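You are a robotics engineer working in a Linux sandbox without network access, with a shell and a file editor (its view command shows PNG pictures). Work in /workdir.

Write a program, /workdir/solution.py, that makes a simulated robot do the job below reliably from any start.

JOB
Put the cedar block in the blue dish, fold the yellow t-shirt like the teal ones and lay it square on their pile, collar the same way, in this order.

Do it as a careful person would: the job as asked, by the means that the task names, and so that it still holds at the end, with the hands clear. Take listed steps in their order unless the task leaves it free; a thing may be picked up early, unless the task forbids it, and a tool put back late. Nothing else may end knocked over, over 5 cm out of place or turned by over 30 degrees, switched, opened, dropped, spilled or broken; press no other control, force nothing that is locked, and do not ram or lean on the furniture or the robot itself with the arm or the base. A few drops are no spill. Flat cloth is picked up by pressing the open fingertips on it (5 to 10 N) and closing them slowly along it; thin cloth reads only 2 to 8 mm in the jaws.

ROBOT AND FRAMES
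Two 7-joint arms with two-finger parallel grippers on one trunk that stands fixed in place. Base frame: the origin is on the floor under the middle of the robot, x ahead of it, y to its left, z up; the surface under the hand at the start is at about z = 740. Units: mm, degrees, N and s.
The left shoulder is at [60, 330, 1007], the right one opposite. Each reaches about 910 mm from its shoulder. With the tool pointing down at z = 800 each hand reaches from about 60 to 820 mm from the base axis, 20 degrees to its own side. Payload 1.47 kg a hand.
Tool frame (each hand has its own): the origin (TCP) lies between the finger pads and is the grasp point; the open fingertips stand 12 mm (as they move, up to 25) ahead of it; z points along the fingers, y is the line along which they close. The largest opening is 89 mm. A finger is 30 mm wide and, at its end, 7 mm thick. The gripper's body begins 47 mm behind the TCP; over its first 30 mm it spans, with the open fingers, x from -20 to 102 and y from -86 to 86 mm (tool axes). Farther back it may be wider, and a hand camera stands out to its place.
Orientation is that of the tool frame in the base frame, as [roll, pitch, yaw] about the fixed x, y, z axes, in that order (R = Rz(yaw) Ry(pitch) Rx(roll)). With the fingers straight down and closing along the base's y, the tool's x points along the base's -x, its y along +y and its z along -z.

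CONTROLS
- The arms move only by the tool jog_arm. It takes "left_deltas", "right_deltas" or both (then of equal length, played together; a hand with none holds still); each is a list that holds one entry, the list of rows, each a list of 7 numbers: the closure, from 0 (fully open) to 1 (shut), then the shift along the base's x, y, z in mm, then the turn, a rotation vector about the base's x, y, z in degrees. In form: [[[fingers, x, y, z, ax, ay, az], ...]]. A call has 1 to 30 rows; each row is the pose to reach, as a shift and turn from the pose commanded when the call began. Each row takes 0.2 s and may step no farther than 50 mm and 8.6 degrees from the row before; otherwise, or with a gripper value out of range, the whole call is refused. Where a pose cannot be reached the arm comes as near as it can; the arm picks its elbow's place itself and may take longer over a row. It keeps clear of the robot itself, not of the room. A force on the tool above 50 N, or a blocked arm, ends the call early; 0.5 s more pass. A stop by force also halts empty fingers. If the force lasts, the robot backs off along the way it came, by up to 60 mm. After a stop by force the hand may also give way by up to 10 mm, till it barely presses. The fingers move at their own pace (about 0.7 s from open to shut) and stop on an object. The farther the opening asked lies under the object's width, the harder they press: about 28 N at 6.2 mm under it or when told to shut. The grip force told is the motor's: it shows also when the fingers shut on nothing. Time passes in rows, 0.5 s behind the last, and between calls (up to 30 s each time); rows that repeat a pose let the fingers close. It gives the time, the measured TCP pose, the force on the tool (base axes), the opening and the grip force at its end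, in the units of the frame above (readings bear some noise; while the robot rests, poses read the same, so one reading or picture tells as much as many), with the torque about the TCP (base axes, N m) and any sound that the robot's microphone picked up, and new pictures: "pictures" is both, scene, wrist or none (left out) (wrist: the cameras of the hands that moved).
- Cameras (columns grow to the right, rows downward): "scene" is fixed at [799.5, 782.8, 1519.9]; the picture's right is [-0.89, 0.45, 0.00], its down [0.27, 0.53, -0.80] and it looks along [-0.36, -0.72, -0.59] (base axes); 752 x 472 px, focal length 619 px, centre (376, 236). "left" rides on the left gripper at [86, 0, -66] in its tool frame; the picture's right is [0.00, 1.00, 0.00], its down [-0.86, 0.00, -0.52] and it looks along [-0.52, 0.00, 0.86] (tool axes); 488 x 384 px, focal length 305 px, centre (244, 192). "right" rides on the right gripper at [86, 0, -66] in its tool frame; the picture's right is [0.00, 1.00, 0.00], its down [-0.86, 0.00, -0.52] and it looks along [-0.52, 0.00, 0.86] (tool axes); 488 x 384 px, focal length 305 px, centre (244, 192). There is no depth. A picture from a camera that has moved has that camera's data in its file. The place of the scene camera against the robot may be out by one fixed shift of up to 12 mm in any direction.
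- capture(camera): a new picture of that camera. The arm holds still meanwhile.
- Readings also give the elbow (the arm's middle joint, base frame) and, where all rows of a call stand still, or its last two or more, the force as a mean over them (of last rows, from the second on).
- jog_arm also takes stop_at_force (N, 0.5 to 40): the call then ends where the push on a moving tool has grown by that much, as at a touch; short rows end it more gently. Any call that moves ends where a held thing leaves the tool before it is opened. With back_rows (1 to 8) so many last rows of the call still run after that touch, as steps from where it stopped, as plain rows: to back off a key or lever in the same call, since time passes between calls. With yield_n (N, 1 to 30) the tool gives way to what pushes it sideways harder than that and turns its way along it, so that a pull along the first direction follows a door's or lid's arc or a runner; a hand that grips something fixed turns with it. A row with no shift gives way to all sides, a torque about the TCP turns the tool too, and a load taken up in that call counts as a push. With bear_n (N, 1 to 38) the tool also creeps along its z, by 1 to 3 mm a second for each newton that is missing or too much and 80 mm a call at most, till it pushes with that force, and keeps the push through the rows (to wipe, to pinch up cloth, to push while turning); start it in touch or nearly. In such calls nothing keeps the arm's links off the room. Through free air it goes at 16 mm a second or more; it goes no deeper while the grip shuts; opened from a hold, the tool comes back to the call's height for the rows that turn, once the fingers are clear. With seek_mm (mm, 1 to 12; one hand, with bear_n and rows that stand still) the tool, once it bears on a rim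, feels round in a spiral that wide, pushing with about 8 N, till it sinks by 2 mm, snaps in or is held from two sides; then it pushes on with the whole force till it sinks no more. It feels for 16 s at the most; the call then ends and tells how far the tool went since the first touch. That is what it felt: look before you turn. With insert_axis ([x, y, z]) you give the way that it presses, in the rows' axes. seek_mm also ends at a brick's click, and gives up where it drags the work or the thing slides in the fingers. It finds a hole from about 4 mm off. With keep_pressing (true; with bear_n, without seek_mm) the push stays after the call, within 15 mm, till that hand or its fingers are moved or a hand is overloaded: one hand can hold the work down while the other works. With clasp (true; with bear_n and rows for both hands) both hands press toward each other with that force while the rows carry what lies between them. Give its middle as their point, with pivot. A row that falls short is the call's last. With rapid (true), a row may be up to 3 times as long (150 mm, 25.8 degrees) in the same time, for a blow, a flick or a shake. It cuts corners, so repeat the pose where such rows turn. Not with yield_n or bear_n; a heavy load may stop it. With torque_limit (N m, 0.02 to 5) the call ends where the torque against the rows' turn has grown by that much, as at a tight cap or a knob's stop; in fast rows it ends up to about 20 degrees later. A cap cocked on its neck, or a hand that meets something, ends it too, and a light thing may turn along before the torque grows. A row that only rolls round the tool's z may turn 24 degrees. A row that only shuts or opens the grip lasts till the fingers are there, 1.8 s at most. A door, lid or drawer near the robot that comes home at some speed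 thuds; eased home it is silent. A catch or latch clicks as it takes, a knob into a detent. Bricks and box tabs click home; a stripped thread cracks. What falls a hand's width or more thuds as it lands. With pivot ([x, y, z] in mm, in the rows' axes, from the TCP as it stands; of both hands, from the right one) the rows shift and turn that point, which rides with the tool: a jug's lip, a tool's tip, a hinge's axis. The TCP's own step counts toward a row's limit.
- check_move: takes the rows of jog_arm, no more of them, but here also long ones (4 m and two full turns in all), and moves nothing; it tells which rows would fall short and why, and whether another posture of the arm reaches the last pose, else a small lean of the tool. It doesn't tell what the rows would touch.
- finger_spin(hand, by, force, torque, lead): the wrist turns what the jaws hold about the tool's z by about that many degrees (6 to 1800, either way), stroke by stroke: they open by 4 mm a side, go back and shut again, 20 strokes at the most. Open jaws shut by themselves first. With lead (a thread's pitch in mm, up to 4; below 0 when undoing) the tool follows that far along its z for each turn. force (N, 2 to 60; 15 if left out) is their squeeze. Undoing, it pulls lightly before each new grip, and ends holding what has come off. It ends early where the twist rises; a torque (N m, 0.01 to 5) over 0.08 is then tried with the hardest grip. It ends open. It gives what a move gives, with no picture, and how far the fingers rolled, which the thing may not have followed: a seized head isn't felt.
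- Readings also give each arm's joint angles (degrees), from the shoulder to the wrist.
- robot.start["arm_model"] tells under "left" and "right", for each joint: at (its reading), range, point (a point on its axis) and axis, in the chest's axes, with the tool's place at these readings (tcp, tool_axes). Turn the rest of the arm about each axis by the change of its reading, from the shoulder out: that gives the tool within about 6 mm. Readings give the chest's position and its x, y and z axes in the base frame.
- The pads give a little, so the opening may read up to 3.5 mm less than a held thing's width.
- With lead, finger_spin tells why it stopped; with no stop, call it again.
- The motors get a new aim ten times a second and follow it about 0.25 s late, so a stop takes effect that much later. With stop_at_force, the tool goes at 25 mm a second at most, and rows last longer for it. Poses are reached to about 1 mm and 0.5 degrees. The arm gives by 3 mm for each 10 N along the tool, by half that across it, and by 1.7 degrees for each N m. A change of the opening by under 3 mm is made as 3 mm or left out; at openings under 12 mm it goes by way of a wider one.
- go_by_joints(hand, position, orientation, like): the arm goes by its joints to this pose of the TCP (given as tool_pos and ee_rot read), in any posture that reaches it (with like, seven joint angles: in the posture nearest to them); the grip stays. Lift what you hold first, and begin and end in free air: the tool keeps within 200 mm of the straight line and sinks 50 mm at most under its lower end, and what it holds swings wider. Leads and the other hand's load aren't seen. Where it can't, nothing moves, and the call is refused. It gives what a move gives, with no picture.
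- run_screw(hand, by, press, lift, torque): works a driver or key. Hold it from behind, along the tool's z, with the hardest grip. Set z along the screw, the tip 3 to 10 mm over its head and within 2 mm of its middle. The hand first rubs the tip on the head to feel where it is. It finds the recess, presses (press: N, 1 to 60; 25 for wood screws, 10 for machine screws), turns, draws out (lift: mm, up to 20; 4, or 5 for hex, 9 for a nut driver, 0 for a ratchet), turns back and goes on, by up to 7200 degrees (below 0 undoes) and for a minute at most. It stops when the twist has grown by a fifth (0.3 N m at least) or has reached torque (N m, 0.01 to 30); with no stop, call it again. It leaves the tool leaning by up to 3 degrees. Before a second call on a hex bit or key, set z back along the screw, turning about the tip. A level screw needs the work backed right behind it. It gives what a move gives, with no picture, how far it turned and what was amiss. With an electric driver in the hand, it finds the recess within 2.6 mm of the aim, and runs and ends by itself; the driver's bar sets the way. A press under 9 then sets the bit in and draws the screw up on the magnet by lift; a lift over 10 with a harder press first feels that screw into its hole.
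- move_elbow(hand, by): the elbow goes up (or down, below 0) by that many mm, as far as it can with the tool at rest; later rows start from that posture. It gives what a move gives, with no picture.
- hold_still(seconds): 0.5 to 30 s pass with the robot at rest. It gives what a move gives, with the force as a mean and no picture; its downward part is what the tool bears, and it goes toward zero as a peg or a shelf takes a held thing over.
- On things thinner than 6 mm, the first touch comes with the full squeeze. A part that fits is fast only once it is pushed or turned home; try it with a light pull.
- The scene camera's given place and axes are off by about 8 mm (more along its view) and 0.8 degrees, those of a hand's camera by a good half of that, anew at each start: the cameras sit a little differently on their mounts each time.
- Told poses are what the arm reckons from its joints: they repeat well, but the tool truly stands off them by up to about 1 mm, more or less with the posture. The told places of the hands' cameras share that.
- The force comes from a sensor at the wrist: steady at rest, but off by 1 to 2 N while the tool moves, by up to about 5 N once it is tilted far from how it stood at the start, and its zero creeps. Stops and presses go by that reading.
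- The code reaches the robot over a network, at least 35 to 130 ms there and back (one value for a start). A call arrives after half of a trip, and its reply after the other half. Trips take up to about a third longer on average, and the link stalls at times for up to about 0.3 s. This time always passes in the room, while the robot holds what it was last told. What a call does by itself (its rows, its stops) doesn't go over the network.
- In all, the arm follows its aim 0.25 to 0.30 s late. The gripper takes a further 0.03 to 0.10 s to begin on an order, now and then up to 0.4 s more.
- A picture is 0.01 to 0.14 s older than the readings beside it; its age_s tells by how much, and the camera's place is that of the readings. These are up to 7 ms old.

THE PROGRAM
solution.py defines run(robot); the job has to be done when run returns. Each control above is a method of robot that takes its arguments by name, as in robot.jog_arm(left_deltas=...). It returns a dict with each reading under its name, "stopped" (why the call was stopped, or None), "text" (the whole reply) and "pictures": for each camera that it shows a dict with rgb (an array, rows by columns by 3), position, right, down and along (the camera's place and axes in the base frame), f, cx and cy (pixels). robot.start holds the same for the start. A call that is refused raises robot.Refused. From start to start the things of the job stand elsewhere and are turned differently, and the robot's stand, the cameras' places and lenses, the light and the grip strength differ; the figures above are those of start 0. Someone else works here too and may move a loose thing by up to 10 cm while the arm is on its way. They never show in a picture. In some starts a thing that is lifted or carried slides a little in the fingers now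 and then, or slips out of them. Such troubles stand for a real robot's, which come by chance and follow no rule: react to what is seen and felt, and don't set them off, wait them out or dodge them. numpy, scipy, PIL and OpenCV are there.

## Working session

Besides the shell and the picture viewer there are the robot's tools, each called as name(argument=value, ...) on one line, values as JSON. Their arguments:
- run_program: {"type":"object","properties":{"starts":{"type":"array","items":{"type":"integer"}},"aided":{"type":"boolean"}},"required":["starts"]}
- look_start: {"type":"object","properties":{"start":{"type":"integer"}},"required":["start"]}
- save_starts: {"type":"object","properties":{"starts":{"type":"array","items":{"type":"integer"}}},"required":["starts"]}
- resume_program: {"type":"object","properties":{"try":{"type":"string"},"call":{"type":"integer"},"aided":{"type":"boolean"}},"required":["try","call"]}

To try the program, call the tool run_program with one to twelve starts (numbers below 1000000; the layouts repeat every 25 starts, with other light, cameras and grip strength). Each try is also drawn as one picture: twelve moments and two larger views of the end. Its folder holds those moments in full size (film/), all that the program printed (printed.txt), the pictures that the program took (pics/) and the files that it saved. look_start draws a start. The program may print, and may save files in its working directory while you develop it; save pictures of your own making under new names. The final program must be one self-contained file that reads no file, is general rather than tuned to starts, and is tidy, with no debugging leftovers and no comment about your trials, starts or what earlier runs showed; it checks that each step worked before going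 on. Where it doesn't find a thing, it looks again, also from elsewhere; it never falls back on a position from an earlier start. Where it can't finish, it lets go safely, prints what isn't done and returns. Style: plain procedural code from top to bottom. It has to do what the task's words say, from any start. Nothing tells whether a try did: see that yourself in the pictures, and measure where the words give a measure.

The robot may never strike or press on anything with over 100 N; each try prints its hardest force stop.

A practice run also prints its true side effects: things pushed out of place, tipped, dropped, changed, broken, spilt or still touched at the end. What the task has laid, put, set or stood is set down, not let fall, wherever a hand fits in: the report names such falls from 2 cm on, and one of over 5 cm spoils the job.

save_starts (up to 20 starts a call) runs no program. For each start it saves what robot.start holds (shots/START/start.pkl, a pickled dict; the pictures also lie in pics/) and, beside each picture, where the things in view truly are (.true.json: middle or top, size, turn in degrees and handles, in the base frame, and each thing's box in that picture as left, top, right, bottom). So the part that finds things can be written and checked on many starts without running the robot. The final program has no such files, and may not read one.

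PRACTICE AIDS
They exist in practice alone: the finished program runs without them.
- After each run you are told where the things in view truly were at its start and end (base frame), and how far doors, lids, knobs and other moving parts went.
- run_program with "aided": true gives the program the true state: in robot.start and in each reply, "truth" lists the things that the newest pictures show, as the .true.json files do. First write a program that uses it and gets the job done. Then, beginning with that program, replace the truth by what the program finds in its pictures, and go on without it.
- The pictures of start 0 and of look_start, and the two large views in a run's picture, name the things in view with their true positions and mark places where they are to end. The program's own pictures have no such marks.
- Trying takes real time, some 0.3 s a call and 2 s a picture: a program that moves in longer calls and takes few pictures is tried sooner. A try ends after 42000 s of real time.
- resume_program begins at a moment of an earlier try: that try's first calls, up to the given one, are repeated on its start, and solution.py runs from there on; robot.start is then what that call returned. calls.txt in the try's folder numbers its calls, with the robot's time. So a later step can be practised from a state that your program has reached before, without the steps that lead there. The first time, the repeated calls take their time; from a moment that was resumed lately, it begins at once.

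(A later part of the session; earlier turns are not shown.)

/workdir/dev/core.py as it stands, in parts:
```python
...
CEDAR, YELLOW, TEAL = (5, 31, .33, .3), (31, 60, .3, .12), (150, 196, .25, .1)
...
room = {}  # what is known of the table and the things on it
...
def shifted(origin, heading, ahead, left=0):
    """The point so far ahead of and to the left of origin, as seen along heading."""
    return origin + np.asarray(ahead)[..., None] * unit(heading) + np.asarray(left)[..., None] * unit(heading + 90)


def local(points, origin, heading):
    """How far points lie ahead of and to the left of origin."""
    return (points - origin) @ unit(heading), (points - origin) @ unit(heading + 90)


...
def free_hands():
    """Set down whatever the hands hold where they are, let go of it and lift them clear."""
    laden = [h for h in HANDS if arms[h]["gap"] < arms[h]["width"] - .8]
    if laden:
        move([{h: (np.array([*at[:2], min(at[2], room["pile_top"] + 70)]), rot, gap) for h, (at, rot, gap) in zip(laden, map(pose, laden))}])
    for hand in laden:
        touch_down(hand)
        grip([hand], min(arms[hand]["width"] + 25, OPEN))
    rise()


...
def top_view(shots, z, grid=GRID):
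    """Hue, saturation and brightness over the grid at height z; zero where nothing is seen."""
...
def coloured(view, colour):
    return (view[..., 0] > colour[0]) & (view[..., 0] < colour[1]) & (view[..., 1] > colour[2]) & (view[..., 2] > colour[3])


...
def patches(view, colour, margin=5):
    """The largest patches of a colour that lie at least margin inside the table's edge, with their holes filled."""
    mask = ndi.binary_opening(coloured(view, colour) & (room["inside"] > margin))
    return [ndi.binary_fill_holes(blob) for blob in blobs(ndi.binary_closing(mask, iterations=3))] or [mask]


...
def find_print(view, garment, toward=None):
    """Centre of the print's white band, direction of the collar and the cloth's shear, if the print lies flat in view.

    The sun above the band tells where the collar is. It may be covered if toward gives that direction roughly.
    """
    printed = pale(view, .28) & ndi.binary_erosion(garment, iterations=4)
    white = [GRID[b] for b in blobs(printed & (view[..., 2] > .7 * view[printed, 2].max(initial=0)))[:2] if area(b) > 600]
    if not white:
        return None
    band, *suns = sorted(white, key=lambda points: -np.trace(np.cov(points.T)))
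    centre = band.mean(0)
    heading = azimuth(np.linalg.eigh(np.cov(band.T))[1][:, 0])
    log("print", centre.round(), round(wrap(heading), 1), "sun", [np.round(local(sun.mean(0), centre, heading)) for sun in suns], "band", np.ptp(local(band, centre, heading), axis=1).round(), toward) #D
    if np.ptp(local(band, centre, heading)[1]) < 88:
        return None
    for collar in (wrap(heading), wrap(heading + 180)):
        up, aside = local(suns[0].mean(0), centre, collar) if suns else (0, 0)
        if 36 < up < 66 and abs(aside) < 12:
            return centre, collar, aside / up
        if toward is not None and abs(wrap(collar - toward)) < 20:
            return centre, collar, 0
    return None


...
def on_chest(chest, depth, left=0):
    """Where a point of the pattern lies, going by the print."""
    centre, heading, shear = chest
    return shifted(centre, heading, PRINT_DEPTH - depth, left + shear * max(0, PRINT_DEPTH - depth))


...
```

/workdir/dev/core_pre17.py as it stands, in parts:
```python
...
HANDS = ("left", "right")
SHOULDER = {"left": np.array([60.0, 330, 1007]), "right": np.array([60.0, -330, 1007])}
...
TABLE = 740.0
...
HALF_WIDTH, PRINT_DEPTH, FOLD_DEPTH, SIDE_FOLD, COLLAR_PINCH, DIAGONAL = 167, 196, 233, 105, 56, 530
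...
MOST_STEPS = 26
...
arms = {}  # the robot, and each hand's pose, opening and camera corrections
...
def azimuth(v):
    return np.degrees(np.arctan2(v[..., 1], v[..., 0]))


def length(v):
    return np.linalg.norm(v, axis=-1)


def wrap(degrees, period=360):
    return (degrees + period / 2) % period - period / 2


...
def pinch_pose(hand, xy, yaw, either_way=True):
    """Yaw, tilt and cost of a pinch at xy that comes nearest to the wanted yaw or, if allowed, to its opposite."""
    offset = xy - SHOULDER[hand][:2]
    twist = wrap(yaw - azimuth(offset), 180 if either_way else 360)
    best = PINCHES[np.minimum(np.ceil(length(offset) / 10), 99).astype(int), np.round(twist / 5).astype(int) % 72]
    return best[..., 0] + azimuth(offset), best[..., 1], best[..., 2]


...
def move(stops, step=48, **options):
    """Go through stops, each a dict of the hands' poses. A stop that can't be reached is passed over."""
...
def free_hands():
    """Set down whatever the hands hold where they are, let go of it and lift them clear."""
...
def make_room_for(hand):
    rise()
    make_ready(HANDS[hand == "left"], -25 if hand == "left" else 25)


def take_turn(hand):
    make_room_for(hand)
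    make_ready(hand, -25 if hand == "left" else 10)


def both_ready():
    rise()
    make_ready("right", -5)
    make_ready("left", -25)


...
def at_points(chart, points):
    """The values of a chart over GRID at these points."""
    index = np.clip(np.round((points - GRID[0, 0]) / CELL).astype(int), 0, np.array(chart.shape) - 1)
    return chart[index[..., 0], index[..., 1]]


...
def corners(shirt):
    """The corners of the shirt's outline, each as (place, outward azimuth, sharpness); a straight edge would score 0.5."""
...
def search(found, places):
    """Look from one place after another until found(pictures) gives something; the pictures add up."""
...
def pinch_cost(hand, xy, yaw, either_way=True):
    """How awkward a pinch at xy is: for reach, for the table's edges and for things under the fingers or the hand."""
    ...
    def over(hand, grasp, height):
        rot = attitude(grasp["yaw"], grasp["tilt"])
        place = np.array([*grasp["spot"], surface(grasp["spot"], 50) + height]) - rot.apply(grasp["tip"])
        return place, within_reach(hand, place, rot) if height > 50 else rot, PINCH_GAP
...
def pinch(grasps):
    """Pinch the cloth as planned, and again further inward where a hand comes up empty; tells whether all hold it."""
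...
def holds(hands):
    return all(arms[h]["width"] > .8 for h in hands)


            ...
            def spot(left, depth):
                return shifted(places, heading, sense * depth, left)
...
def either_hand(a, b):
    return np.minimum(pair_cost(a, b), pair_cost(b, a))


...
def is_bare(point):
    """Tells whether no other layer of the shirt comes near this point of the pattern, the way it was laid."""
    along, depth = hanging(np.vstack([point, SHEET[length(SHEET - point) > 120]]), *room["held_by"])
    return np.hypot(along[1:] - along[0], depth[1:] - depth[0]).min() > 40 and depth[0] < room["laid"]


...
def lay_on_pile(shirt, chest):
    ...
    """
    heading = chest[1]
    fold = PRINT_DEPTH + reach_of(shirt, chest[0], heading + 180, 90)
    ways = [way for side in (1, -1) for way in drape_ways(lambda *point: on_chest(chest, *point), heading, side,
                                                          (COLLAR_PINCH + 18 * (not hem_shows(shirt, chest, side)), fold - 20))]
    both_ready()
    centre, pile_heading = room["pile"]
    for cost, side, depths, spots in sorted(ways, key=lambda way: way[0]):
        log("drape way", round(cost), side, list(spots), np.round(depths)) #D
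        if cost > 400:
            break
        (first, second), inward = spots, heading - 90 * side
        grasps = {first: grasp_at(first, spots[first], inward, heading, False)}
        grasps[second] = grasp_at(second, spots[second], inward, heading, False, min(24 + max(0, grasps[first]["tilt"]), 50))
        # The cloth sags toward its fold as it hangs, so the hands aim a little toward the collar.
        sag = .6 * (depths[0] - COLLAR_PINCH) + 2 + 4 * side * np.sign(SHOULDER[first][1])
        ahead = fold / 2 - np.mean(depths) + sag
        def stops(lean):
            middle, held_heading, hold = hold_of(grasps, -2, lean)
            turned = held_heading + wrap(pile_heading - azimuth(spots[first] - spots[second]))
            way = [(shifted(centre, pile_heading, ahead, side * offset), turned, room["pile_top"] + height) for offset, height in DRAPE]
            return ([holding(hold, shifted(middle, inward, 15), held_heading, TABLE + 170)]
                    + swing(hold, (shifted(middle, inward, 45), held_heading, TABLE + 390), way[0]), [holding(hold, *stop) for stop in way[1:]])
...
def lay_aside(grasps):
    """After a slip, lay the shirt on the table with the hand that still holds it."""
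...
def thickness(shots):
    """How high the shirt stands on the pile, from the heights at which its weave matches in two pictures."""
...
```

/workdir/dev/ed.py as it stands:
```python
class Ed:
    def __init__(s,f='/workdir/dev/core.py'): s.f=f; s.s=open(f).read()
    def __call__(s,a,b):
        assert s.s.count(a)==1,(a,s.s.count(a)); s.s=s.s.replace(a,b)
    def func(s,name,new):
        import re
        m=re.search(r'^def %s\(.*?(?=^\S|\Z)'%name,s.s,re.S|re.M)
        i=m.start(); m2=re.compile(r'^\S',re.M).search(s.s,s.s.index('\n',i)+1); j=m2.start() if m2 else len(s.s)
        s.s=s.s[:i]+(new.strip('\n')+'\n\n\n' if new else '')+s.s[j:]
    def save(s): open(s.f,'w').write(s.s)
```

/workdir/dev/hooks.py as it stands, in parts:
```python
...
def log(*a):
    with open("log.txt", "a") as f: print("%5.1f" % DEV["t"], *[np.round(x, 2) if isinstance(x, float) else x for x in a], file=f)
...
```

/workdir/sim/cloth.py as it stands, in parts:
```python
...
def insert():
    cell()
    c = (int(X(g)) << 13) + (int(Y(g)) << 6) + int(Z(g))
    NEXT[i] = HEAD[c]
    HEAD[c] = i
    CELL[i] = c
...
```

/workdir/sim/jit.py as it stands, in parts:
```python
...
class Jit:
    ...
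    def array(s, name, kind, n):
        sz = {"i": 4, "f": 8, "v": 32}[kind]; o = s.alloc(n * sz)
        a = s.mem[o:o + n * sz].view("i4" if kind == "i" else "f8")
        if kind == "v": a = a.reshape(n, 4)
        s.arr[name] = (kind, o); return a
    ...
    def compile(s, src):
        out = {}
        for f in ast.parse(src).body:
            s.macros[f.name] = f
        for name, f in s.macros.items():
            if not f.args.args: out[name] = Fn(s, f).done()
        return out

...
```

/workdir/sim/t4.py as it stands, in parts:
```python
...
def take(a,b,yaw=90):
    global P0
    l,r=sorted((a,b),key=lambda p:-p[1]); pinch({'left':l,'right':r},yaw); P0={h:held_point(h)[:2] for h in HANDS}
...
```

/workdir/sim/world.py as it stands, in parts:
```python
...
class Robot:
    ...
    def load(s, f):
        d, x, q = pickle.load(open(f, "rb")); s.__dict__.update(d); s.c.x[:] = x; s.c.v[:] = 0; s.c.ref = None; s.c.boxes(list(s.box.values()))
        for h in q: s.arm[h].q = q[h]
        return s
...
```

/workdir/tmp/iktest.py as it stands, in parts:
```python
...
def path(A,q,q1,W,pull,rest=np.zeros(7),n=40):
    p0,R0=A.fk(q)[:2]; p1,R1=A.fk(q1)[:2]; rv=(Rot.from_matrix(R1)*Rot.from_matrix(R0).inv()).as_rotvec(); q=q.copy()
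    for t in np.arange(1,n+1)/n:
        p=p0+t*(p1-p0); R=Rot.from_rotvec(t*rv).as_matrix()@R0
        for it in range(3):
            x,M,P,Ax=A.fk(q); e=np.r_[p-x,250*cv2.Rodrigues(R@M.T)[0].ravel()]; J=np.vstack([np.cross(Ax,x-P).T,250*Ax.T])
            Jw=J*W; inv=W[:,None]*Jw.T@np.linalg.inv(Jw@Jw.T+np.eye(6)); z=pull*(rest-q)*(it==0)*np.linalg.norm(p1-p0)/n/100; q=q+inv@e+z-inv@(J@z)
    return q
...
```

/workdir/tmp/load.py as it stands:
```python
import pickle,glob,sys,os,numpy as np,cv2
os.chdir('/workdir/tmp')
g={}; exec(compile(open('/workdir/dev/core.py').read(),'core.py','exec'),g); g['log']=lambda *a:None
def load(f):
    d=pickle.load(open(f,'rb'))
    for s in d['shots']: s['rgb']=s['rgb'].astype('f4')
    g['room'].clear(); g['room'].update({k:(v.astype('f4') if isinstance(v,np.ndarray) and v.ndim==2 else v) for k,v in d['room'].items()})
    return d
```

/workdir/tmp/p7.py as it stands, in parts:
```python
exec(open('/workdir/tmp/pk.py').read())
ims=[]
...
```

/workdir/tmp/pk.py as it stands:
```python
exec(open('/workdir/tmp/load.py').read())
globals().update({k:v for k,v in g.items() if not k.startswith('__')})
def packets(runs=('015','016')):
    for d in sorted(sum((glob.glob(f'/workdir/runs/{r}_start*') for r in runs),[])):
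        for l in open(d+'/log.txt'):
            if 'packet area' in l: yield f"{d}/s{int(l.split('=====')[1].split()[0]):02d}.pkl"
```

View /workdir/tmp/a.png

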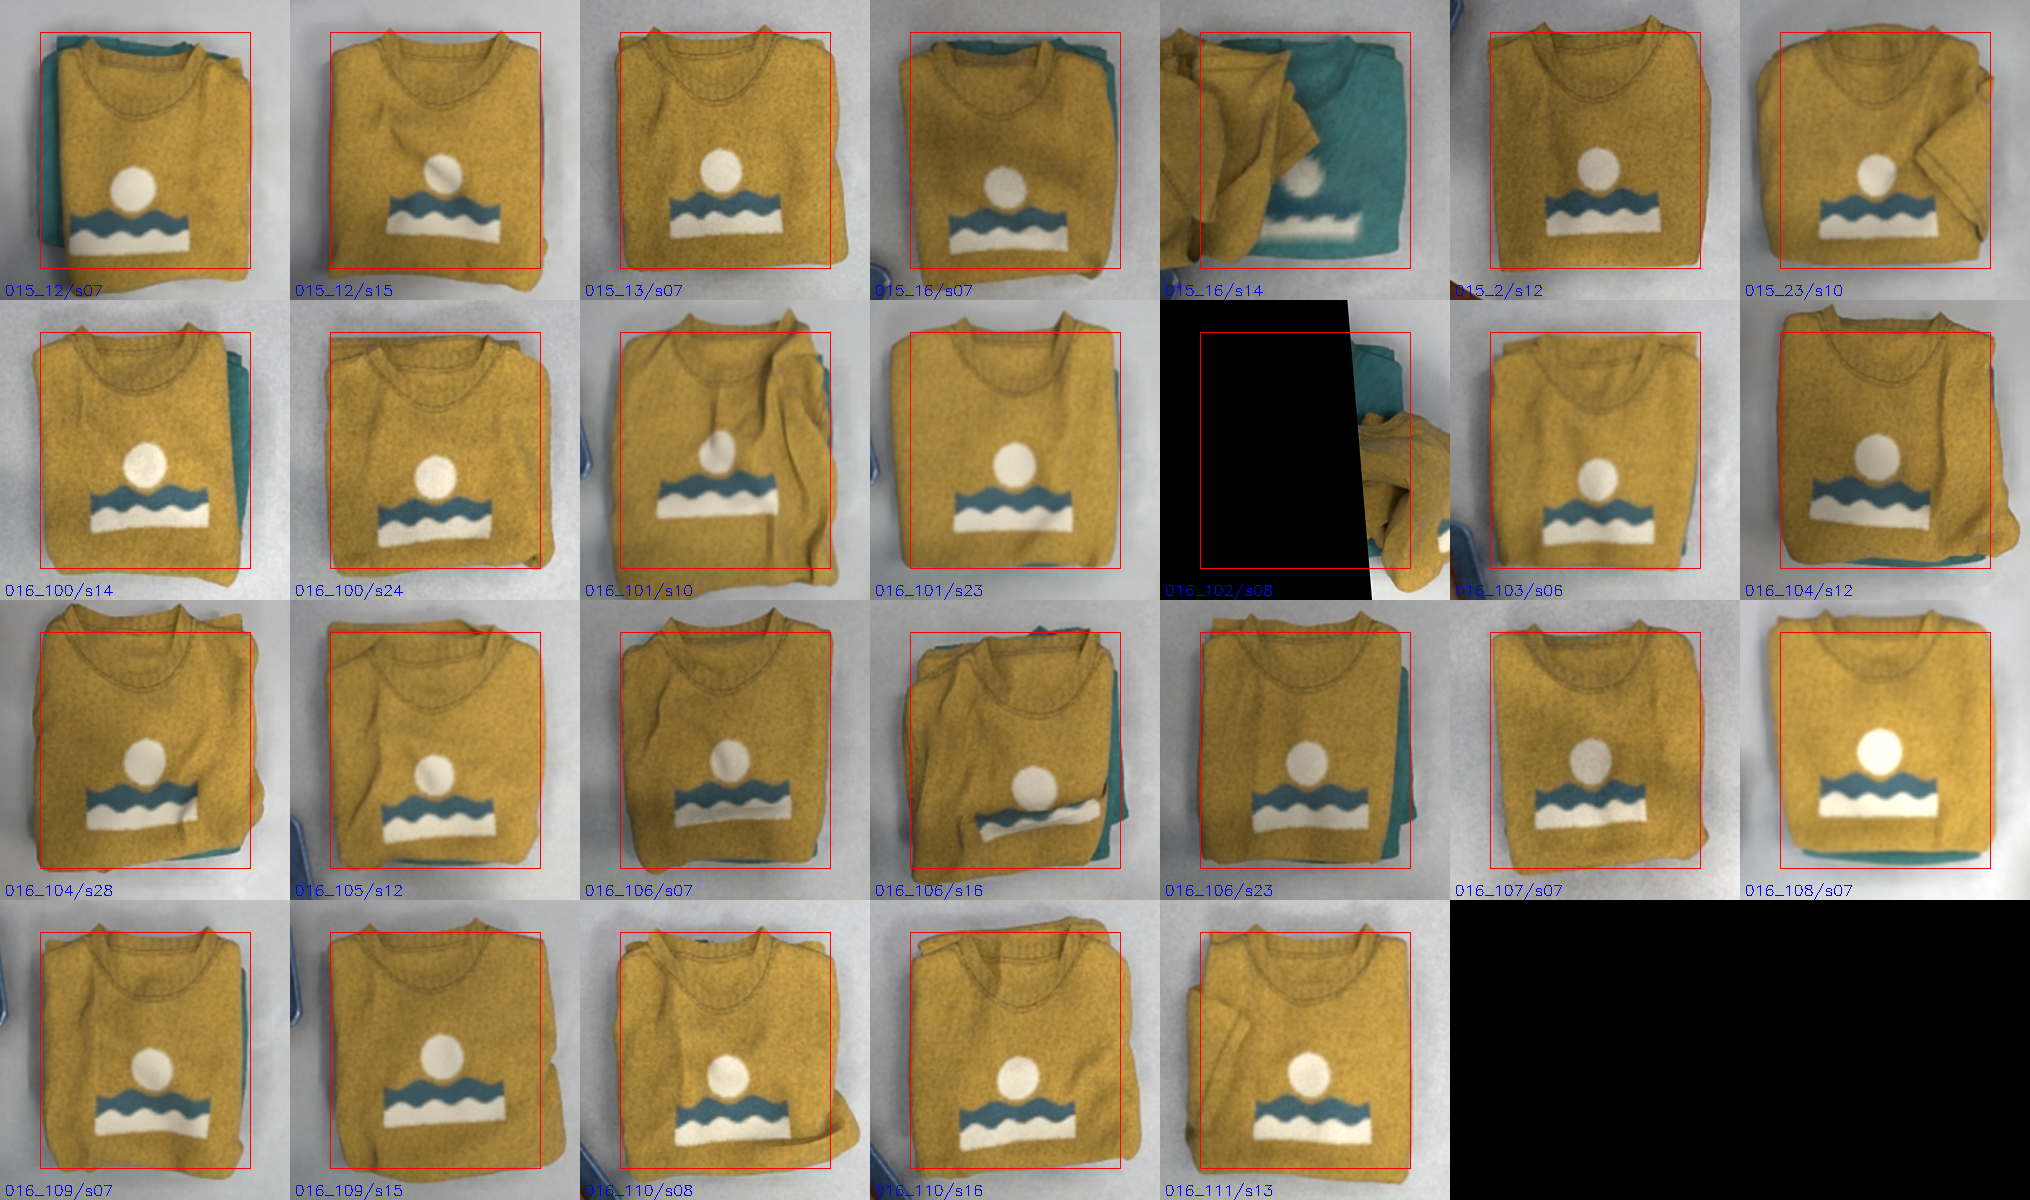

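```bash
cd /workdir; cat > tmp/p8.py <<'EOF'
exec(open('/workdir/tmp/pk.py').read())
ims=[]
def creases(shot):
    grid = shifted(*room["pile"], *np.meshgrid(np.arange(140, -140, -1.5), np.arange(135, -135, -1.5),indexing='ij'))
    view = top_view([shot], room["pile_top"] + 15, grid)
    ch=np.log(view[...,2]+.02)
    best=0
    for a in range(0,180,15):
        u,v=local(np.dstack(np.mgrid[-15:16,-15:16]),np.zeros(2),a)
        k=np.exp(-u**2/2/36-v**2/2/2.25)*(v**2/2.25-1); k-=k.mean(); k/=k[k>0].sum()
        best=np.maximum(best,cv2.filter2D(ch,-1,k.astype('f4')))
    return view,best,grid
for f in packets():
    d=load(f); view,b,grid=creases(d['shots'][0])
    V=top_view(d['shots'][:1],room['pile_top']+15); S=patches(V,YELLOW)[0]; chest=find_print(V,S)
    y=ndi.binary_erosion(coloured(view,YELLOW)&(view[...,1]>.85*np.median(view[...,1][coloured(view,YELLOW)])) ,iterations=6) if coloured(view,YELLOW).any() else b<-9
    if chest:
        dep,left=local(grid,on_chest(chest,0),chest[1]); y&=~((dep>-95)&(abs(left)<75))
    m=b*y
    print(f[14:],[int((m>t).sum()*2.25) for t in (.04,.06,.08,.1)], round(float(np.median(b[y])),3) if y.any() else 0)
    im=cv2.resize(np.clip(m*2000,0,255).astype('u1'),None,fx=1.5,fy=1.5); cv2.putText(im,f[14:-4].replace('start',''),(4,275),0,.5,255); ims.append(im)
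while len(ims)%7: ims.append(ims[0]*0)
cv2.imwrite('/workdir/tmp/a.png',np.vstack([np.hstack(ims[i:i+7]) for i in range(0,len(ims),7)]))
EOF
sed -i 's/> .7 \* view\[printed, 2\]/> .5 * view[printed, 2]/' dev/core.py; python3 tmp/p8.py
```

```text
015_start12/s07.pkl [24, 4, 4, 2] 0.012
015_start12/s15.pkl [438, 135, 60, 27] 0.012
015_start13/s07.pkl [265, 72, 24, 0] 0.014
015_start16/s07.pkl [117, 2, 0, 0] 0.013
015_start16/s14.pkl [4398, 3019, 2112, 1239] 0.018
015_start2/s12.pkl [333, 24, 0, 0] 0.016
015_start23/s10.pkl [1867, 1323, 936, 607] 0.013
016_start100/s14.pkl [126, 27, 2, 0] 0.015
016_start100/s24.pkl [902, 335, 150, 85] 0.016
016_start101/s10.pkl [2819, 1986, 1467, 1158] 0.012
016_start101/s23.pkl [150, 6, 0, 0] 0.01
016_start102/s08.pkl [1552, 1030, 771, 614] 0.02
016_start103/s06.pkl [283, 69, 6, 0] 0.011
016_start104/s12.pkl [1109, 695, 483, 326] 0.013
016_start104/s28.pkl [1140, 551, 216, 42] 0.014
016_start105/s12.pkl [922, 585, 447, 319] 0.012
016_start106/s07.pkl [513, 240, 193, 144] 0.014
016_start106/s16.pkl [4117, 2340, 1352, 756] 0.016
016_start106/s23.pkl [182, 29, 4, 0] 0.013
016_start107/s07.pkl [335, 27, 2, 0] 0.016
016_start108/s07.pkl [101, 9, 0, 0] 0.01
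016_start109/s07.pkl [454, 29, 13, 2] 0.013
016_start109/s15.pkl [411, 171, 105, 74] 0.013
016_start110/s08.pkl [1035, 573, 330, 249] 0.014
016_start110/s16.pkl [643, 209, 114, 54] 0.014
016_start111/s13.pkl [1095, 495, 288, 105] 0.014
```

View /workdir/tmp/a.png

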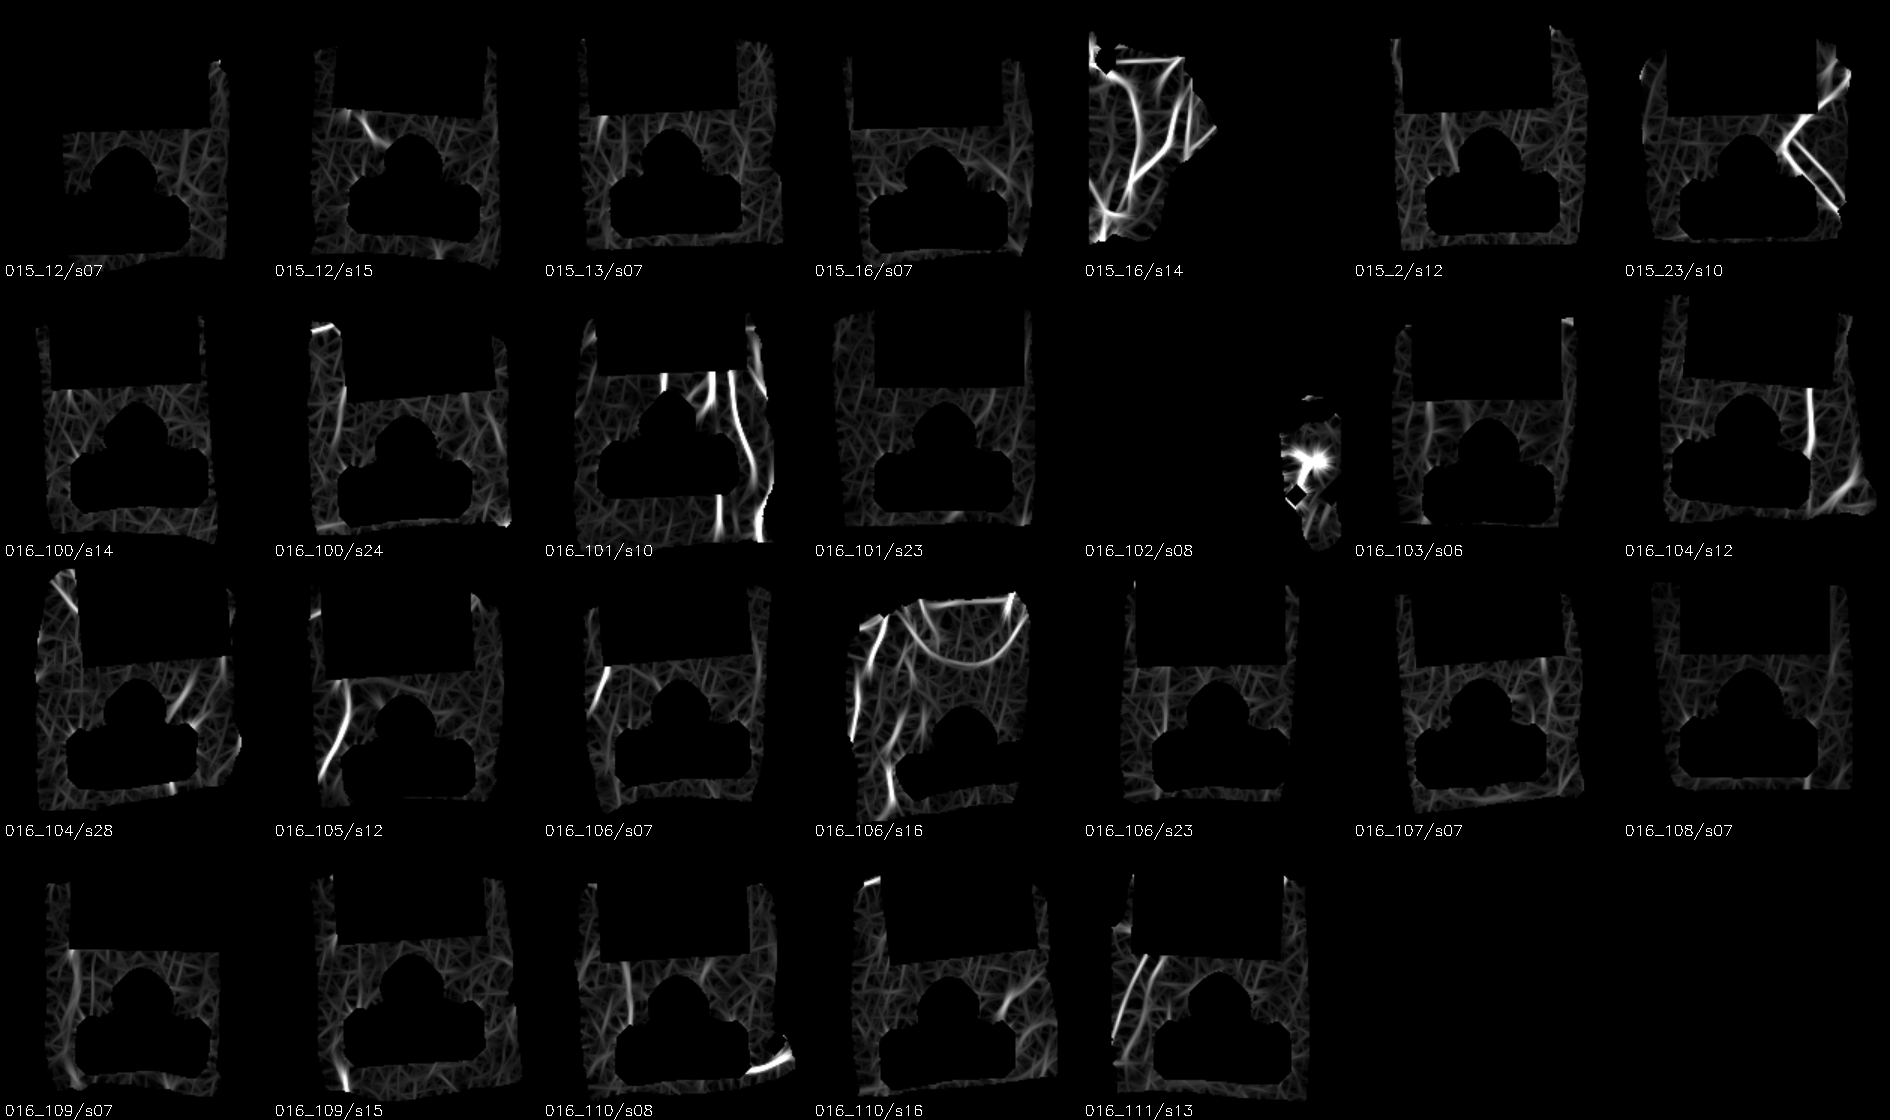

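```bash
cd /workdir; cat > tmp/p9.py <<'EOF'
exec(open('/workdir/tmp/pk.py').read())
def creases(shot, chest):
    depth, left = np.meshgrid(np.arange(45, 215, 1.5), np.arange(-120, 120, 1.5))
    view = top_view([shot], room["pile_top"] + 15, on_chest(chest, depth, left))
    plain = coloured(view, YELLOW) & (view[..., 1] > .85 * np.median(view[..., 1]))
    plain = ndi.binary_erosion(plain, iterations=6) & (np.hypot(depth, left) > 88)
    lines = []
    for angle in range(0, 180, 15):
        along, across = local(np.dstack(np.mgrid[-15:16, -15:16]), 0, angle)
        kernel = np.exp(-along ** 2 / 72 - across ** 2 / 4.5) * (across ** 2 / 2.25 - 1)
        lines.append(cv2.filter2D(np.log(view[..., 2] + .02), -1, (kernel - kernel.mean()) / kernel[kernel > 0].sum()))
    return np.max(lines, axis=0)*plain
ims=[]
for f in packets():
    d=load(f)
    V=top_view(d['shots'][:1],room['pile_top']+15); S=patches(V,YELLOW)[0]; chest=find_print(V,S)
    if not chest: continue
    m=creases(d['shots'][0],chest)
    print(f[14:],[int((m>t).sum()*2.25) for t in (.05,.06,.07,.08)])
EOF
python3 tmp/p9.py
```

```text
Traceback (most recent call last):
  File "/workdir/tmp/p9.py", line 18, in <module>
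    m=creases(d['shots'][0],chest)
  File "/workdir/tmp/p9.py", line 4, in creases
    view = top_view([shot], room["pile_top"] + 15, on_chest(chest, depth, left))
                                                   ~~~~~~~~^^^^^^^^^^^^^^^^^^^^
  File "core.py", line 1049, in on_chest
ValueError: The truth value of an array with more than one element is ambiguous. Use a.any() or a.all()
```

```bash
cd /workdir; sed -i 's/left + shear \* max(0, PRINT_DEPTH - depth))/left + shear * np.maximum(0, PRINT_DEPTH - depth))/' dev/core.py; python3 tmp/p9.py
```

```text
015_start12/s07.pkl [6, 0, 0, 0]
015_start12/s15.pkl [324, 218, 132, 94]
015_start13/s07.pkl [274, 209, 168, 148]
015_start16/s07.pkl [33, 0, 0, 0]
015_start2/s12.pkl [198, 45, 2, 0]
015_start23/s10.pkl [1536, 1316, 1156, 947]
016_start100/s14.pkl [164, 130, 96, 60]
016_start100/s24.pkl [357, 211, 87, 47]
016_start101/s10.pkl [1890, 1633, 1390, 1197]
016_start101/s23.pkl [9, 2, 0, 0]
016_start103/s06.pkl [108, 31, 0, 0]
016_start104/s12.pkl [918, 823, 729, 627]
016_start104/s28.pkl [594, 378, 175, 56]
016_start105/s12.pkl [857, 708, 614, 555]
016_start106/s07.pkl [481, 427, 380, 348]
016_start106/s23.pkl [126, 15, 0, 0]
016_start107/s07.pkl [153, 105, 63, 33]
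016_start108/s07.pkl [6, 2, 0, 0]
016_start109/s07.pkl [315, 227, 193, 162]
016_start109/s15.pkl [189, 83, 0, 0]
016_start110/s08.pkl [812, 600, 441, 310]
016_start110/s16.pkl [175, 108, 60, 27]
016_start111/s13.pkl [918, 591, 425, 315]
```

```bash
cd /workdir; cat > tmp/e6.py <<'EOF'
import sys; sys.path.insert(0,'/workdir/dev')
from ed import Ed
e=Ed()
# A
e('.min() > 40 and depth[0] < room["laid"]','.min() > 40')
e('''if is_bare(corner * [1, side]) and at_points(room["inside"], place) > 0 and length(seen - place) < 75:''',
  '''if is_bare(corner * [1, side]) and at_points(room["inside"], place) > -15 and length(seen - place) < 75:''')
# B
e.func('farthest_corner','''
def stale(spot):
    """Tells whether a hand has just let go here. Cloth that it has bunched would stay so in another pinch."""
    return any(length(spot - held) < 80 for held in room["let_go_at"].values())


def farthest_corner(shirt, point):
    """The pick at a sharp corner far from this point that the right hand can take."""
    place, outward, _ = max(corners(shirt), key=lambda c: length(c[0] - point) + 100 * c[2] - 220 * stale(c[0])
                            - pinch_cost("right", shifted(c[0], c[1], -22), c[1]))
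    return shifted(place, outward, -22), outward + 180
''')
e('''for (name, _), pick in picks.items() if name == "shoulder"]''','''for (name, _), pick in picks.items() if name == "shoulder" and not stale(pick[0])]''')
e('room.update(pile_top=TABLE + 41, dish=np.array([500, 250]))','room.update(pile_top=TABLE + 41, dish=np.array([500, 250]), let_go_at={})')
e('''        room["shirt_y"] = centre[1]
        return "piled"''','''        room.update(shirt_y=centre[1], let_go_at={})
        return "piled"''')
# D
e('''            cost = cost + pinch_cost(hand, spots[hand], heading, False) + sum(
''','''            yaw = pinch_pose(hand, spots[hand], heading, False)[0] + wrap(pile_heading - heading)
            twist = abs(yaw - azimuth(centre - SHOULDER[hand][:2]))
            cost = cost + pinch_cost(hand, spots[hand], heading, False) + np.maximum(0, twist - 125) ** 2 / 5 + sum(
''')
e('''    """Go through stops, each a dict of the hands' poses. A stop that can't be reached is passed over."""
    hands = list(stops[0])
''','''    """Go through stops, each a dict of the hands' poses.

    A stop that can't be reached is passed over. Where the hands make no more headway, the move ends as "stuck".
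    """
    hands, halts = list(stops[0]), 0
''')
e('''            stops = stops[sent[int(np.argmin(off))][0] + 1:]
        if not stops:
            return reply
''','''            stops = stops[sent[int(np.argmin(off))][0] + 1:]
            halts = halts + 1 if np.argmin(off) == 0 and off[-1] > 60 else 0
        if halts == 3:
            return dict(reply, stopped="stuck")
        if not stops:
            return reply
''')
e('''    reply = move(stops + stops[-1:], pictures="wrist")
''','''    reply = move(stops + stops[-1:], pictures="wrist")
    if len(stops[0]) > 1 and any(length(arms[h]["at"] - stops[-1][h][0]) > 40 for h in HANDS):
        both_ready()
        reply = move(stops[-1:] * 2, pictures="wrist")
''')
e('''        move(lift + lift[-1:] * 4)
        if not holds(HANDS):
            return lay_aside(grasps)
''','''        if move(lift + lift[-1:] * 4)["stopped"]:
            free_hands()
            return "lost"
        if not holds(HANDS):
            return lay_aside(grasps)
''')
e('''    hand = HANDS[int(centre[1] < 0)]
    make_room_for(hand)
''','''    hand = HANDS[int(centre[1] < 0)]
    take_turn(hand)
''')
# E
e('(side * (30 + 12 * k), DIAGONAL * k / 6)','(side * (55 + 8 * k), DIAGONAL * k / 6)')
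# F
e('''        "lumpy": thickness(shots) / 48,
''','''        "lumpy": thickness(shots) / 53,
        "creased": creases(shots[0], chest) / 950,
''')
e('''def flaw_on_pile():''','''def creases(shot, chest):
    """The area of the dark lines, from pleats or from a sleeve on top, that show beside the collar and the print."""
    depth, left = np.meshgrid(np.arange(45, 215, 1.5), np.arange(-120, 120, 1.5))
    view = top_view([shot], room["pile_top"] + 15, on_chest(chest, depth, left))
    plain = ndi.binary_erosion(coloured(view, YELLOW) & (view[..., 1] > .85 * np.median(view[..., 1])), iterations=6)
    lines = np.zeros_like(plain)
    for angle in range(0, 180, 15):
        along, across = local(np.dstack(np.mgrid[-15:16, -15:16]), 0, angle)
        groove = np.exp(-along ** 2 / 72 - across ** 2 / 4.5) * (across ** 2 / 2.25 - 1)
        lines |= cv2.filter2D(np.log(view[..., 2] + .02), -1, (groove - groove.mean()) / groove[groove > 0].sum()) > .05
    return (lines & plain & (np.hypot(depth, left) > 88)).sum() * 1.5 ** 2


def flaw_on_pile():''')
e.save()
EOF
python3 tmp/e6.py; cat > tmp/p10.py <<'EOF'
exec(open('/workdir/tmp/pk.py').read())
g['packet']=lambda s:None
for f in packets():
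    d=load(f); g['look_at_pile']=lambda: d['shots']; out=[]; g['log']=lambda *a: out.append(a)
    if len(d['shots'])<2: continue
    v=g['flaw_on_pile'](); o=[a for a in out if a[0]=='on pile']
    print(f[14:], round(float(v),2), {k:x for k,x in o[0][-1].items() if x>.7} if o else '')
EOF
python3 tmp/p10.py
```

```text
015_start12/s07.pkl 1.13 {'coll': 0.87, 'edge': 0.95, 'size': 1.13, 'pile': 0.79}
015_start12/s15.pkl 0.97 {'stic': 0.97}
015_start13/s07.pkl 0.55 {}
015_start16/s07.pkl 0.86 {'edge': 0.86, 'stic': 0.72}
015_start16/s14.pkl inf 
015_start2/s12.pkl 0.6 {}
015_start23/s10.pkl 1.62 {'edge': 0.9, 'size': 0.95, 'crea': 1.62}
016_start100/s14.pkl 1.17 {'edge': 0.9, 'size': 1.17}
016_start100/s24.pkl 0.68 {}
016_start101/s10.pkl 1.99 {'edge': 0.82, 'size': 1.24, 'stic': 1.6, 'lump': 0.72, 'crea': 1.99}
016_start101/s23.pkl 0.75 {'edge': 0.75}
016_start102/s08.pkl inf 
016_start103/s06.pkl 0.38 {}
016_start104/s12.pkl 1.18 {'stic': 1.18, 'lump': 0.79, 'crea': 0.97}
016_start104/s28.pkl 0.79 {'edge': 0.76, 'lump': 0.79}
016_start105/s12.pkl 0.9 {'crea': 0.9}
016_start106/s07.pkl 0.82 {'stic': 0.82, 'lump': 0.72}
016_start106/s16.pkl inf 
016_start106/s23.pkl 0.89 {'edge': 0.72, 'size': 0.89, 'pile': 0.79}
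016_start107/s07.pkl 0.5 {}
016_start108/s07.pkl 0.82 {'edge': 0.82}
016_start109/s07.pkl 0.83 {'size': 0.75, 'lump': 0.83}
016_start109/s15.pkl 0.68 {}
016_start110/s08.pkl 1.27 {'stic': 1.27, 'lump': 0.83, 'crea': 0.85}
016_start110/s16.pkl 0.72 {'lump': 0.72}
016_start111/s13.pkl 0.97 {'lump': 0.72, 'crea': 0.97}
```

```bash
cd /workdir; cat > tmp/p11.py <<'EOF'
exec(open('/workdir/tmp/pk.py').read())
import re
g['packet']=lambda s:None
rows=[]
for f in packets():
    d=load(f); g['look_at_pile']=lambda: d['shots']; out=[]; g['log']=lambda *a: out.append(a)
    v=g['flaw_on_pile'](); o=[a for a in out if a[0]=='on pile']
    if not o: continue
    n=int(f[-6:-4]); L=open(os.path.dirname(f)+'/log.txt').read().split('===== %d '%(n-1))[1].split('===== %d '%n)[0].splitlines()
    w=[l for l in L if 'drape way' in l][-1]; h=[l for l in L if ' halved ' in l and '[np' in l or 'halved 2' in l]; p=[l for l in L if 'pinch {' in l]
    m=re.search(r"drape way (\d+) (-?1) \['(\w+)'.*\[ *(\d+)\. +(\d+)",w); side=int(m[2]); off=o[0][2]; outs=o[0][4]; pr=o[0][5]
    held,far=(off[1],off[3]) if side==1 else (off[3],off[1]); oh,of=(outs[1],outs[3]) if side==1 else (outs[3],outs[1])
    size=float(h[-1].split('halved ')[1].split()[0]) if h else 0
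    rows.append((side,m[3][0],f[14:-4].replace('start',''),'cost',m[1],'d',m[4],m[5],'size %.0f'%size,'| top %d bot %d held %d far %d'%(off[0],off[2],held,far),'| out t%d b%d h%d f%d'%(outs[0],outs[2],oh,of),'| print %d toHeld %d turn %d'%(pr[0],pr[1]*side,pr[2]),'pileh %d'%room['pile'][1],len(p)))
for r in sorted(rows): print(*r)
EOF
python3 tmp/p11.py
```

```text
-1 r 015_12/s07 cost 26 d 74 218 size 226 | top -21 bot 18 held -1 far -21 | out t11 b9 h1 f1 | print -91 toHeld -15 turn 2 pileh -24 1
-1 r 015_16/s07 cost 50 d 74 214 size 233 | top -19 bot 10 held -7 far 2 | out t9 b11 h2 f7 | print -88 toHeld -6 turn 2 pileh 21 1
-1 r 015_23/s10 cost 18 d 56 215 size 245 | top 2 bot -6 held -2 far 20 | out t4 b1 h2 f2 | print -75 toHeld -7 turn 2 pileh -8 1
-1 r 016_101/s10 cost 27 d 74 238 size 249 | top 6 bot 18 held 0 far 7 | out t13 b24 h6 f2 | print -54 toHeld -8 turn 2 pileh -1 1
-1 r 016_101/s23 cost 9 d 56 226 size 249 | top 7 bot -4 held -5 far 17 | out t9 b3 h2 f3 | print -68 toHeld -2 turn 1 pileh -2 1
-1 r 016_104/s12 cost 69 d 74 220 size 241 | top 12 bot -8 held 9 far 1 | out t12 b3 h18 f1 | print -63 toHeld -15 turn -5 pileh 32 1
-1 r 016_104/s28 cost 56 d 74 221 size 251 | top 17 bot -6 held 5 far 5 | out t9 b8 h7 f1 | print -65 toHeld -6 turn 5 pileh 32 1
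-1 r 016_107/s07 cost 55 d 74 221 size 237 | top 2 bot -2 held 1 far -9 | out t7 b7 h4 f6 | print -63 toHeld -6 turn 5 pileh 25 1
-1 r 016_108/s07 cost 42 d 74 219 size 246 | top 13 bot -18 held 3 far 4 | out t5 b1 h1 f8 | print -54 toHeld -7 turn 0 pileh -4 1
1 l 016_103/s06 cost 12 d 56 209 size 240 | top -5 bot -2 held -1 far -4 | out t2 b3 h2 f2 | print -81 toHeld -3 turn 1 pileh -20 1
1 l 016_106/s07 cost 5 d 56 226 size 241 | top 10 bot -8 held -4 far -4 | out t10 b12 h0 f4 | print -60 toHeld -8 turn 5 pileh 0 1
1 l 016_106/s23 cost 9 d 56 220 size 242 | top 11 bot -8 held -1 far -16 | out t7 b2 h3 f5 | print -66 toHeld -5 turn 1 pileh -13 1
1 l 016_111/s13 cost 11 d 56 218 size 233 | top -2 bot 7 held 11 far -1 | out t8 b6 h1 f1 | print -79 toHeld -8 turn -3 pileh 8 1
1 r 015_12/s15 cost 40 d 74 228 size 243 | top -9 bot 7 held -1 far 0 | out t9 b15 h2 f6 | print -75 toHeld -8 turn -5 pileh -28 1
1 r 015_13/s07 cost 3 d 56 220 size 236 | top -4 bot -2 held 3 far 7 | out t8 b4 h1 f8 | print -73 toHeld 0 turn 3 pileh -23 1
1 r 015_2/s12 cost 18 d 56 216 size 238 | top 1 bot -3 held -3 far 7 | out t12 b6 h4 f2 | print -71 toHeld -8 turn 3 pileh 31 1
1 r 016_100/s14 cost 16 d 56 231 size 242 | top -2 bot 5 held -2 far -20 | out t10 b10 h8 f9 | print -67 toHeld -5 turn 3 pileh 12 1
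1 r 016_100/s24 cost 23 d 56 216 size 235 | top -7 bot 0 held 3 far 8 | out t2 b8 h1 f3 | print -79 toHeld 2 turn 5 pileh 12 1
1 r 016_105/s12 cost 5 d 56 210 size 245 | top 7 bot -8 held 0 far 3 | out t4 b8 h5 f2 | print -76 toHeld -3 turn 4 pileh -22 1
1 r 016_109/s07 cost 7 d 56 220 size 230 | top -3 bot 2 held -4 far -10 | out t7 b7 h2 f1 | print -71 toHeld -5 turn -1 pileh -5 1
1 r 016_109/s15 cost 6 d 56 227 size 236 | top 3 bot 7 held -6 far 14 | out t8 b6 h6 f9 | print -61 toHeld -9 turn 4 pileh -5 1
1 r 016_110/s08 cost 9 d 56 221 size 232 | top -6 bot 6 held 2 far 7 | out t9 b7 h4 f19 | print -79 toHeld -6 turn 3 pileh -26 1
1 r 016_110/s16 cost 5 d 56 214 size 246 | top 4 bot 1 held -1 far 11 | out t9 b8 h1 f8 | print -80 toHeld -1 turn 7 pileh -26 1
```

```bash
cd /workdir; cat > tmp/e7.py <<'EOF'
import sys; sys.path.insert(0,'/workdir/dev')
from ed import Ed
e=Ed()
e('sag = .6 * (depths[0] - COLLAR_PINCH) + 2 + 4 * side * np.sign(SHOULDER[first][1])','sag = (depths[0] - COLLAR_PINCH) / 2 + 1 + 2 * side * np.sign(SHOULDER[first][1])')
e('''            flaw = flaw_on_pile()
            if flaw < min(.78 + .05 * steps.count("piled"), 1) or len(steps) > MOST_STEPS - 5:
''','''            # The more steps are left, the neater it has to be not to be folded again.
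            flaw = flaw_on_pile()
            if flaw < .79 + len(steps) / 130 or len(steps) > MOST_STEPS - 6:
''')
e('MOST_STEPS = 26','MOST_STEPS = 40')
e.save()
EOF
python3 tmp/e7.py; cat > tmp/t5.py <<'EOF'
exec(open('/workdir/tmp/load.py').read())
import re
old={}; exec(compile(open('/workdir/dev/core_pre17.py').read(),'old','exec'),old); old['log']=lambda *a:None
def plan(G,d):
    G['room'].clear(); G['room'].update(R); got=[]
    G['lay_out']=lambda grasps,drop,plan,span=0: got.append(plan)
    G['lay_strand']({'right':G['grasp_at']('right',np.array([500.,-300]),0,0)}); p=got[0]
    line=G['shifted'](p[1],p[2],p[3]*np.linspace(0,p[4]-37,12))
    return '%.0f %s h%d s%d run%d pile %d front %d'%(p[0],p[1],p[2],p[3],p[4],G['at_points'](R['from_pile'],line).min(),line[:,0].min()-R['front'])
for f in sorted(glob.glob('/workdir/runs/016_start*/s01.pkl')+glob.glob('/workdir/runs/015_start*/s01.pkl')):
    d=load(f); R=dict(g['room']); print(f[14:26],'|',plan(old,d),'|',plan(g,d))
EOF
python3 tmp/t5.py
```

```text
015_start12/ | 0 [ 320. -280.] h100 s-1 run645 pile 87 front 60 | 0 [ 340. -240.] h100 s-1 run645 pile 66 front 80
015_start13/ | 0 [ 620. -520.] h-60 s-1 run645 pile 99 front 107 | 1 [ 620. -520.] h-60 s-1 run645 pile 99 front 107
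015_start16/ | 0 [ 420. -180.] h-80 s1 run645 pile 147 front 60 | 0 [ 440. -180.] h-80 s1 run645 pile 129 front 80
015_start2/s | 3 [400. 100.] h-50 s1 run606 pile 62 front 40 | 4 [420.  60.] h-50 s1 run606 pile 73 front 60
015_start23/ | 1 [460. -40.] h-80 s1 run645 pile 56 front 48 | 4 [480. -80.] h-70 s1 run606 pile 36 front 68
015_start4/s | 0 [ 360. -260.] h100 s-1 run645 pile 76 front 50 | 2 [ 380. -280.] h-80 s1 run645 pile 69 front 70
016_start100 | 1 [420.  40.] h-80 s1 run645 pile 59 front 60 | 3 [440. -80.] h-60 s1 run606 pile 52 front 80
016_start101 | 5 [ 400. -120.] h-50 s1 run568 pile 46 front 42 | 8 [ 420. -140.] h-50 s1 run568 pile 52 front 62
016_start102 | 3 [420. 100.] h-60 s1 run645 pile 57 front 58 | 5 [420.  60.] h-50 s1 run606 pile 70 front 58
016_start103 | 0 [360.   0.] h-60 s1 run645 pile 77 front 48 | 1 [380.  20.] h-60 s1 run645 pile 50 front 68
016_start104 | 0 [ 360. -240.] h100 s-1 run645 pile 61 front 50 | 2 [ 380. -280.] h-80 s1 run606 pile 68 front 70
016_start105 | 1 [380.   0.] h-60 s1 run645 pile 72 front 116 | 1 [380.   0.] h-60 s1 run645 pile 72 front 116
016_start106 | 1 [360. 240.] h-60 s1 run645 pile 29 front 48 | 2 [380. 100.] h-50 s1 run606 pile 72 front 68
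016_start107 | 0 [ 320. -120.] h-60 s1 run645 pile 98 front 58 | 0 [340. -80.] h-70 s1 run645 pile 80 front 78
016_start108 | 0 [360. -60.] h-60 s1 run645 pile 46 front 52 | 3 [380. -40.] h-70 s1 run645 pile 34 front 72
016_start109 | 1 [420. -60.] h-60 s1 run606 pile 49 front 58 | 2 [440. -60.] h-60 s1 run606 pile 48 front 78
016_start110 | 1 [360.  80.] h-70 s1 run645 pile 34 front 52 | 2 [380. -20.] h-60 s1 run606 pile 60 front 72
016_start111 | 12 [440. -40.] h-50 s1 run568 pile 45 front 30 | 20 [440. -40.] h-50 s1 run568 pile 45 front 30
```

```bash
cd /workdir; cat > tmp/e8.py <<'EOF'
import sys; sys.path.insert(0,'/workdir/dev')
from ed import Ed
e=Ed()
e('(side * (55 + 8 * k), DIAGONAL * k / 6)','(side * (30 + 12 * k), DIAGONAL * k / 6)')
e('''        held_end = spot(0, 20)
        return sum(either_hand(held_end, spot(left, DIAGONAL - 30)) + either_hand(held_end, spot(left, 300)) / 4 for left in (-45, 45)) / 2
''','''        held_end, clearance = spot(0, 20), at_points(room["from_pile"], spot(0, body[:, 1:])).min(0)
        pinches = [either_hand(held_end, spot(left, DIAGONAL - 30)) + either_hand(held_end, spot(left, 300)) / 4 for left in (-45, 45)]
        return np.mean(pinches, axis=0) + np.maximum(0, 80 - clearance) ** 2 / 150
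''')
e('''    """Trail the shirt from one hand over the table, so that both ends of the strand can be pinched, and later its middle."""''',
'''    """Trail the shirt from one hand over the table, clear of the pile and so that the strand's ends can be pinched."""''')
e.save()
EOF
python3 tmp/e8.py; python3 tmp/t5.py
```

```text
015_start12/ | 0 [ 320. -280.] h100 s-1 run645 pile 87 front 60 | 0 [ 320. -280.] h100 s-1 run645 pile 87 front 60
015_start13/ | 0 [ 620. -520.] h-60 s-1 run645 pile 99 front 107 | 0 [ 620. -520.] h-60 s-1 run645 pile 99 front 107
015_start16/ | 0 [ 420. -180.] h-80 s1 run645 pile 147 front 60 | 0 [ 420. -180.] h-80 s1 run645 pile 147 front 60
015_start2/s | 3 [400. 100.] h-50 s1 run606 pile 62 front 40 | 4 [400.  80.] h-50 s1 run645 pile 73 front 40
015_start23/ | 1 [460. -40.] h-80 s1 run645 pile 56 front 48 | 2 [ 460. -100.] h-80 s1 run606 pile 68 front 48
015_start4/s | 0 [ 360. -260.] h100 s-1 run645 pile 76 front 50 | 0 [ 360. -260.] h-80 s1 run645 pile 76 front 50
016_start100 | 1 [420.  40.] h-80 s1 run645 pile 59 front 60 | 2 [420. -40.] h-80 s1 run606 pile 78 front 60
016_start101 | 5 [ 400. -120.] h-50 s1 run568 pile 46 front 42 | 7 [ 400. -160.] h-50 s1 run568 pile 78 front 42
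016_start102 | 3 [420. 100.] h-60 s1 run645 pile 57 front 58 | 4 [420.  60.] h-50 s1 run606 pile 70 front 58
016_start103 | 0 [360.   0.] h-60 s1 run645 pile 77 front 48 | 0 [360. -20.] h-60 s1 run645 pile 83 front 48
016_start104 | 0 [ 360. -240.] h100 s-1 run645 pile 61 front 50 | 1 [ 360. -260.] h-80 s1 run645 pile 73 front 50
016_start105 | 1 [380.   0.] h-60 s1 run645 pile 72 front 116 | 1 [ 660. -560.] h-60 s-1 run645 pile 112 front 91
016_start106 | 1 [360. 240.] h-60 s1 run645 pile 29 front 48 | 2 [380. 100.] h-50 s1 run606 pile 72 front 68
016_start107 | 0 [ 320. -120.] h-60 s1 run645 pile 98 front 58 | 0 [ 320. -120.] h-60 s1 run645 pile 98 front 58
016_start108 | 0 [360. -60.] h-60 s1 run645 pile 46 front 52 | 1 [360. -60.] h-80 s1 run645 pile 65 front 52
016_start109 | 1 [420. -60.] h-60 s1 run606 pile 49 front 58 | 3 [420. -80.] h-60 s1 run606 pile 69 front 58
016_start110 | 1 [360.  80.] h-70 s1 run645 pile 34 front 52 | 1 [360. -40.] h-50 s1 run606 pile 88 front 52
016_start111 | 12 [440. -40.] h-50 s1 run568 pile 45 front 30 | 17 [440. -60.] h-50 s1 run568 pile 58 front 30
```

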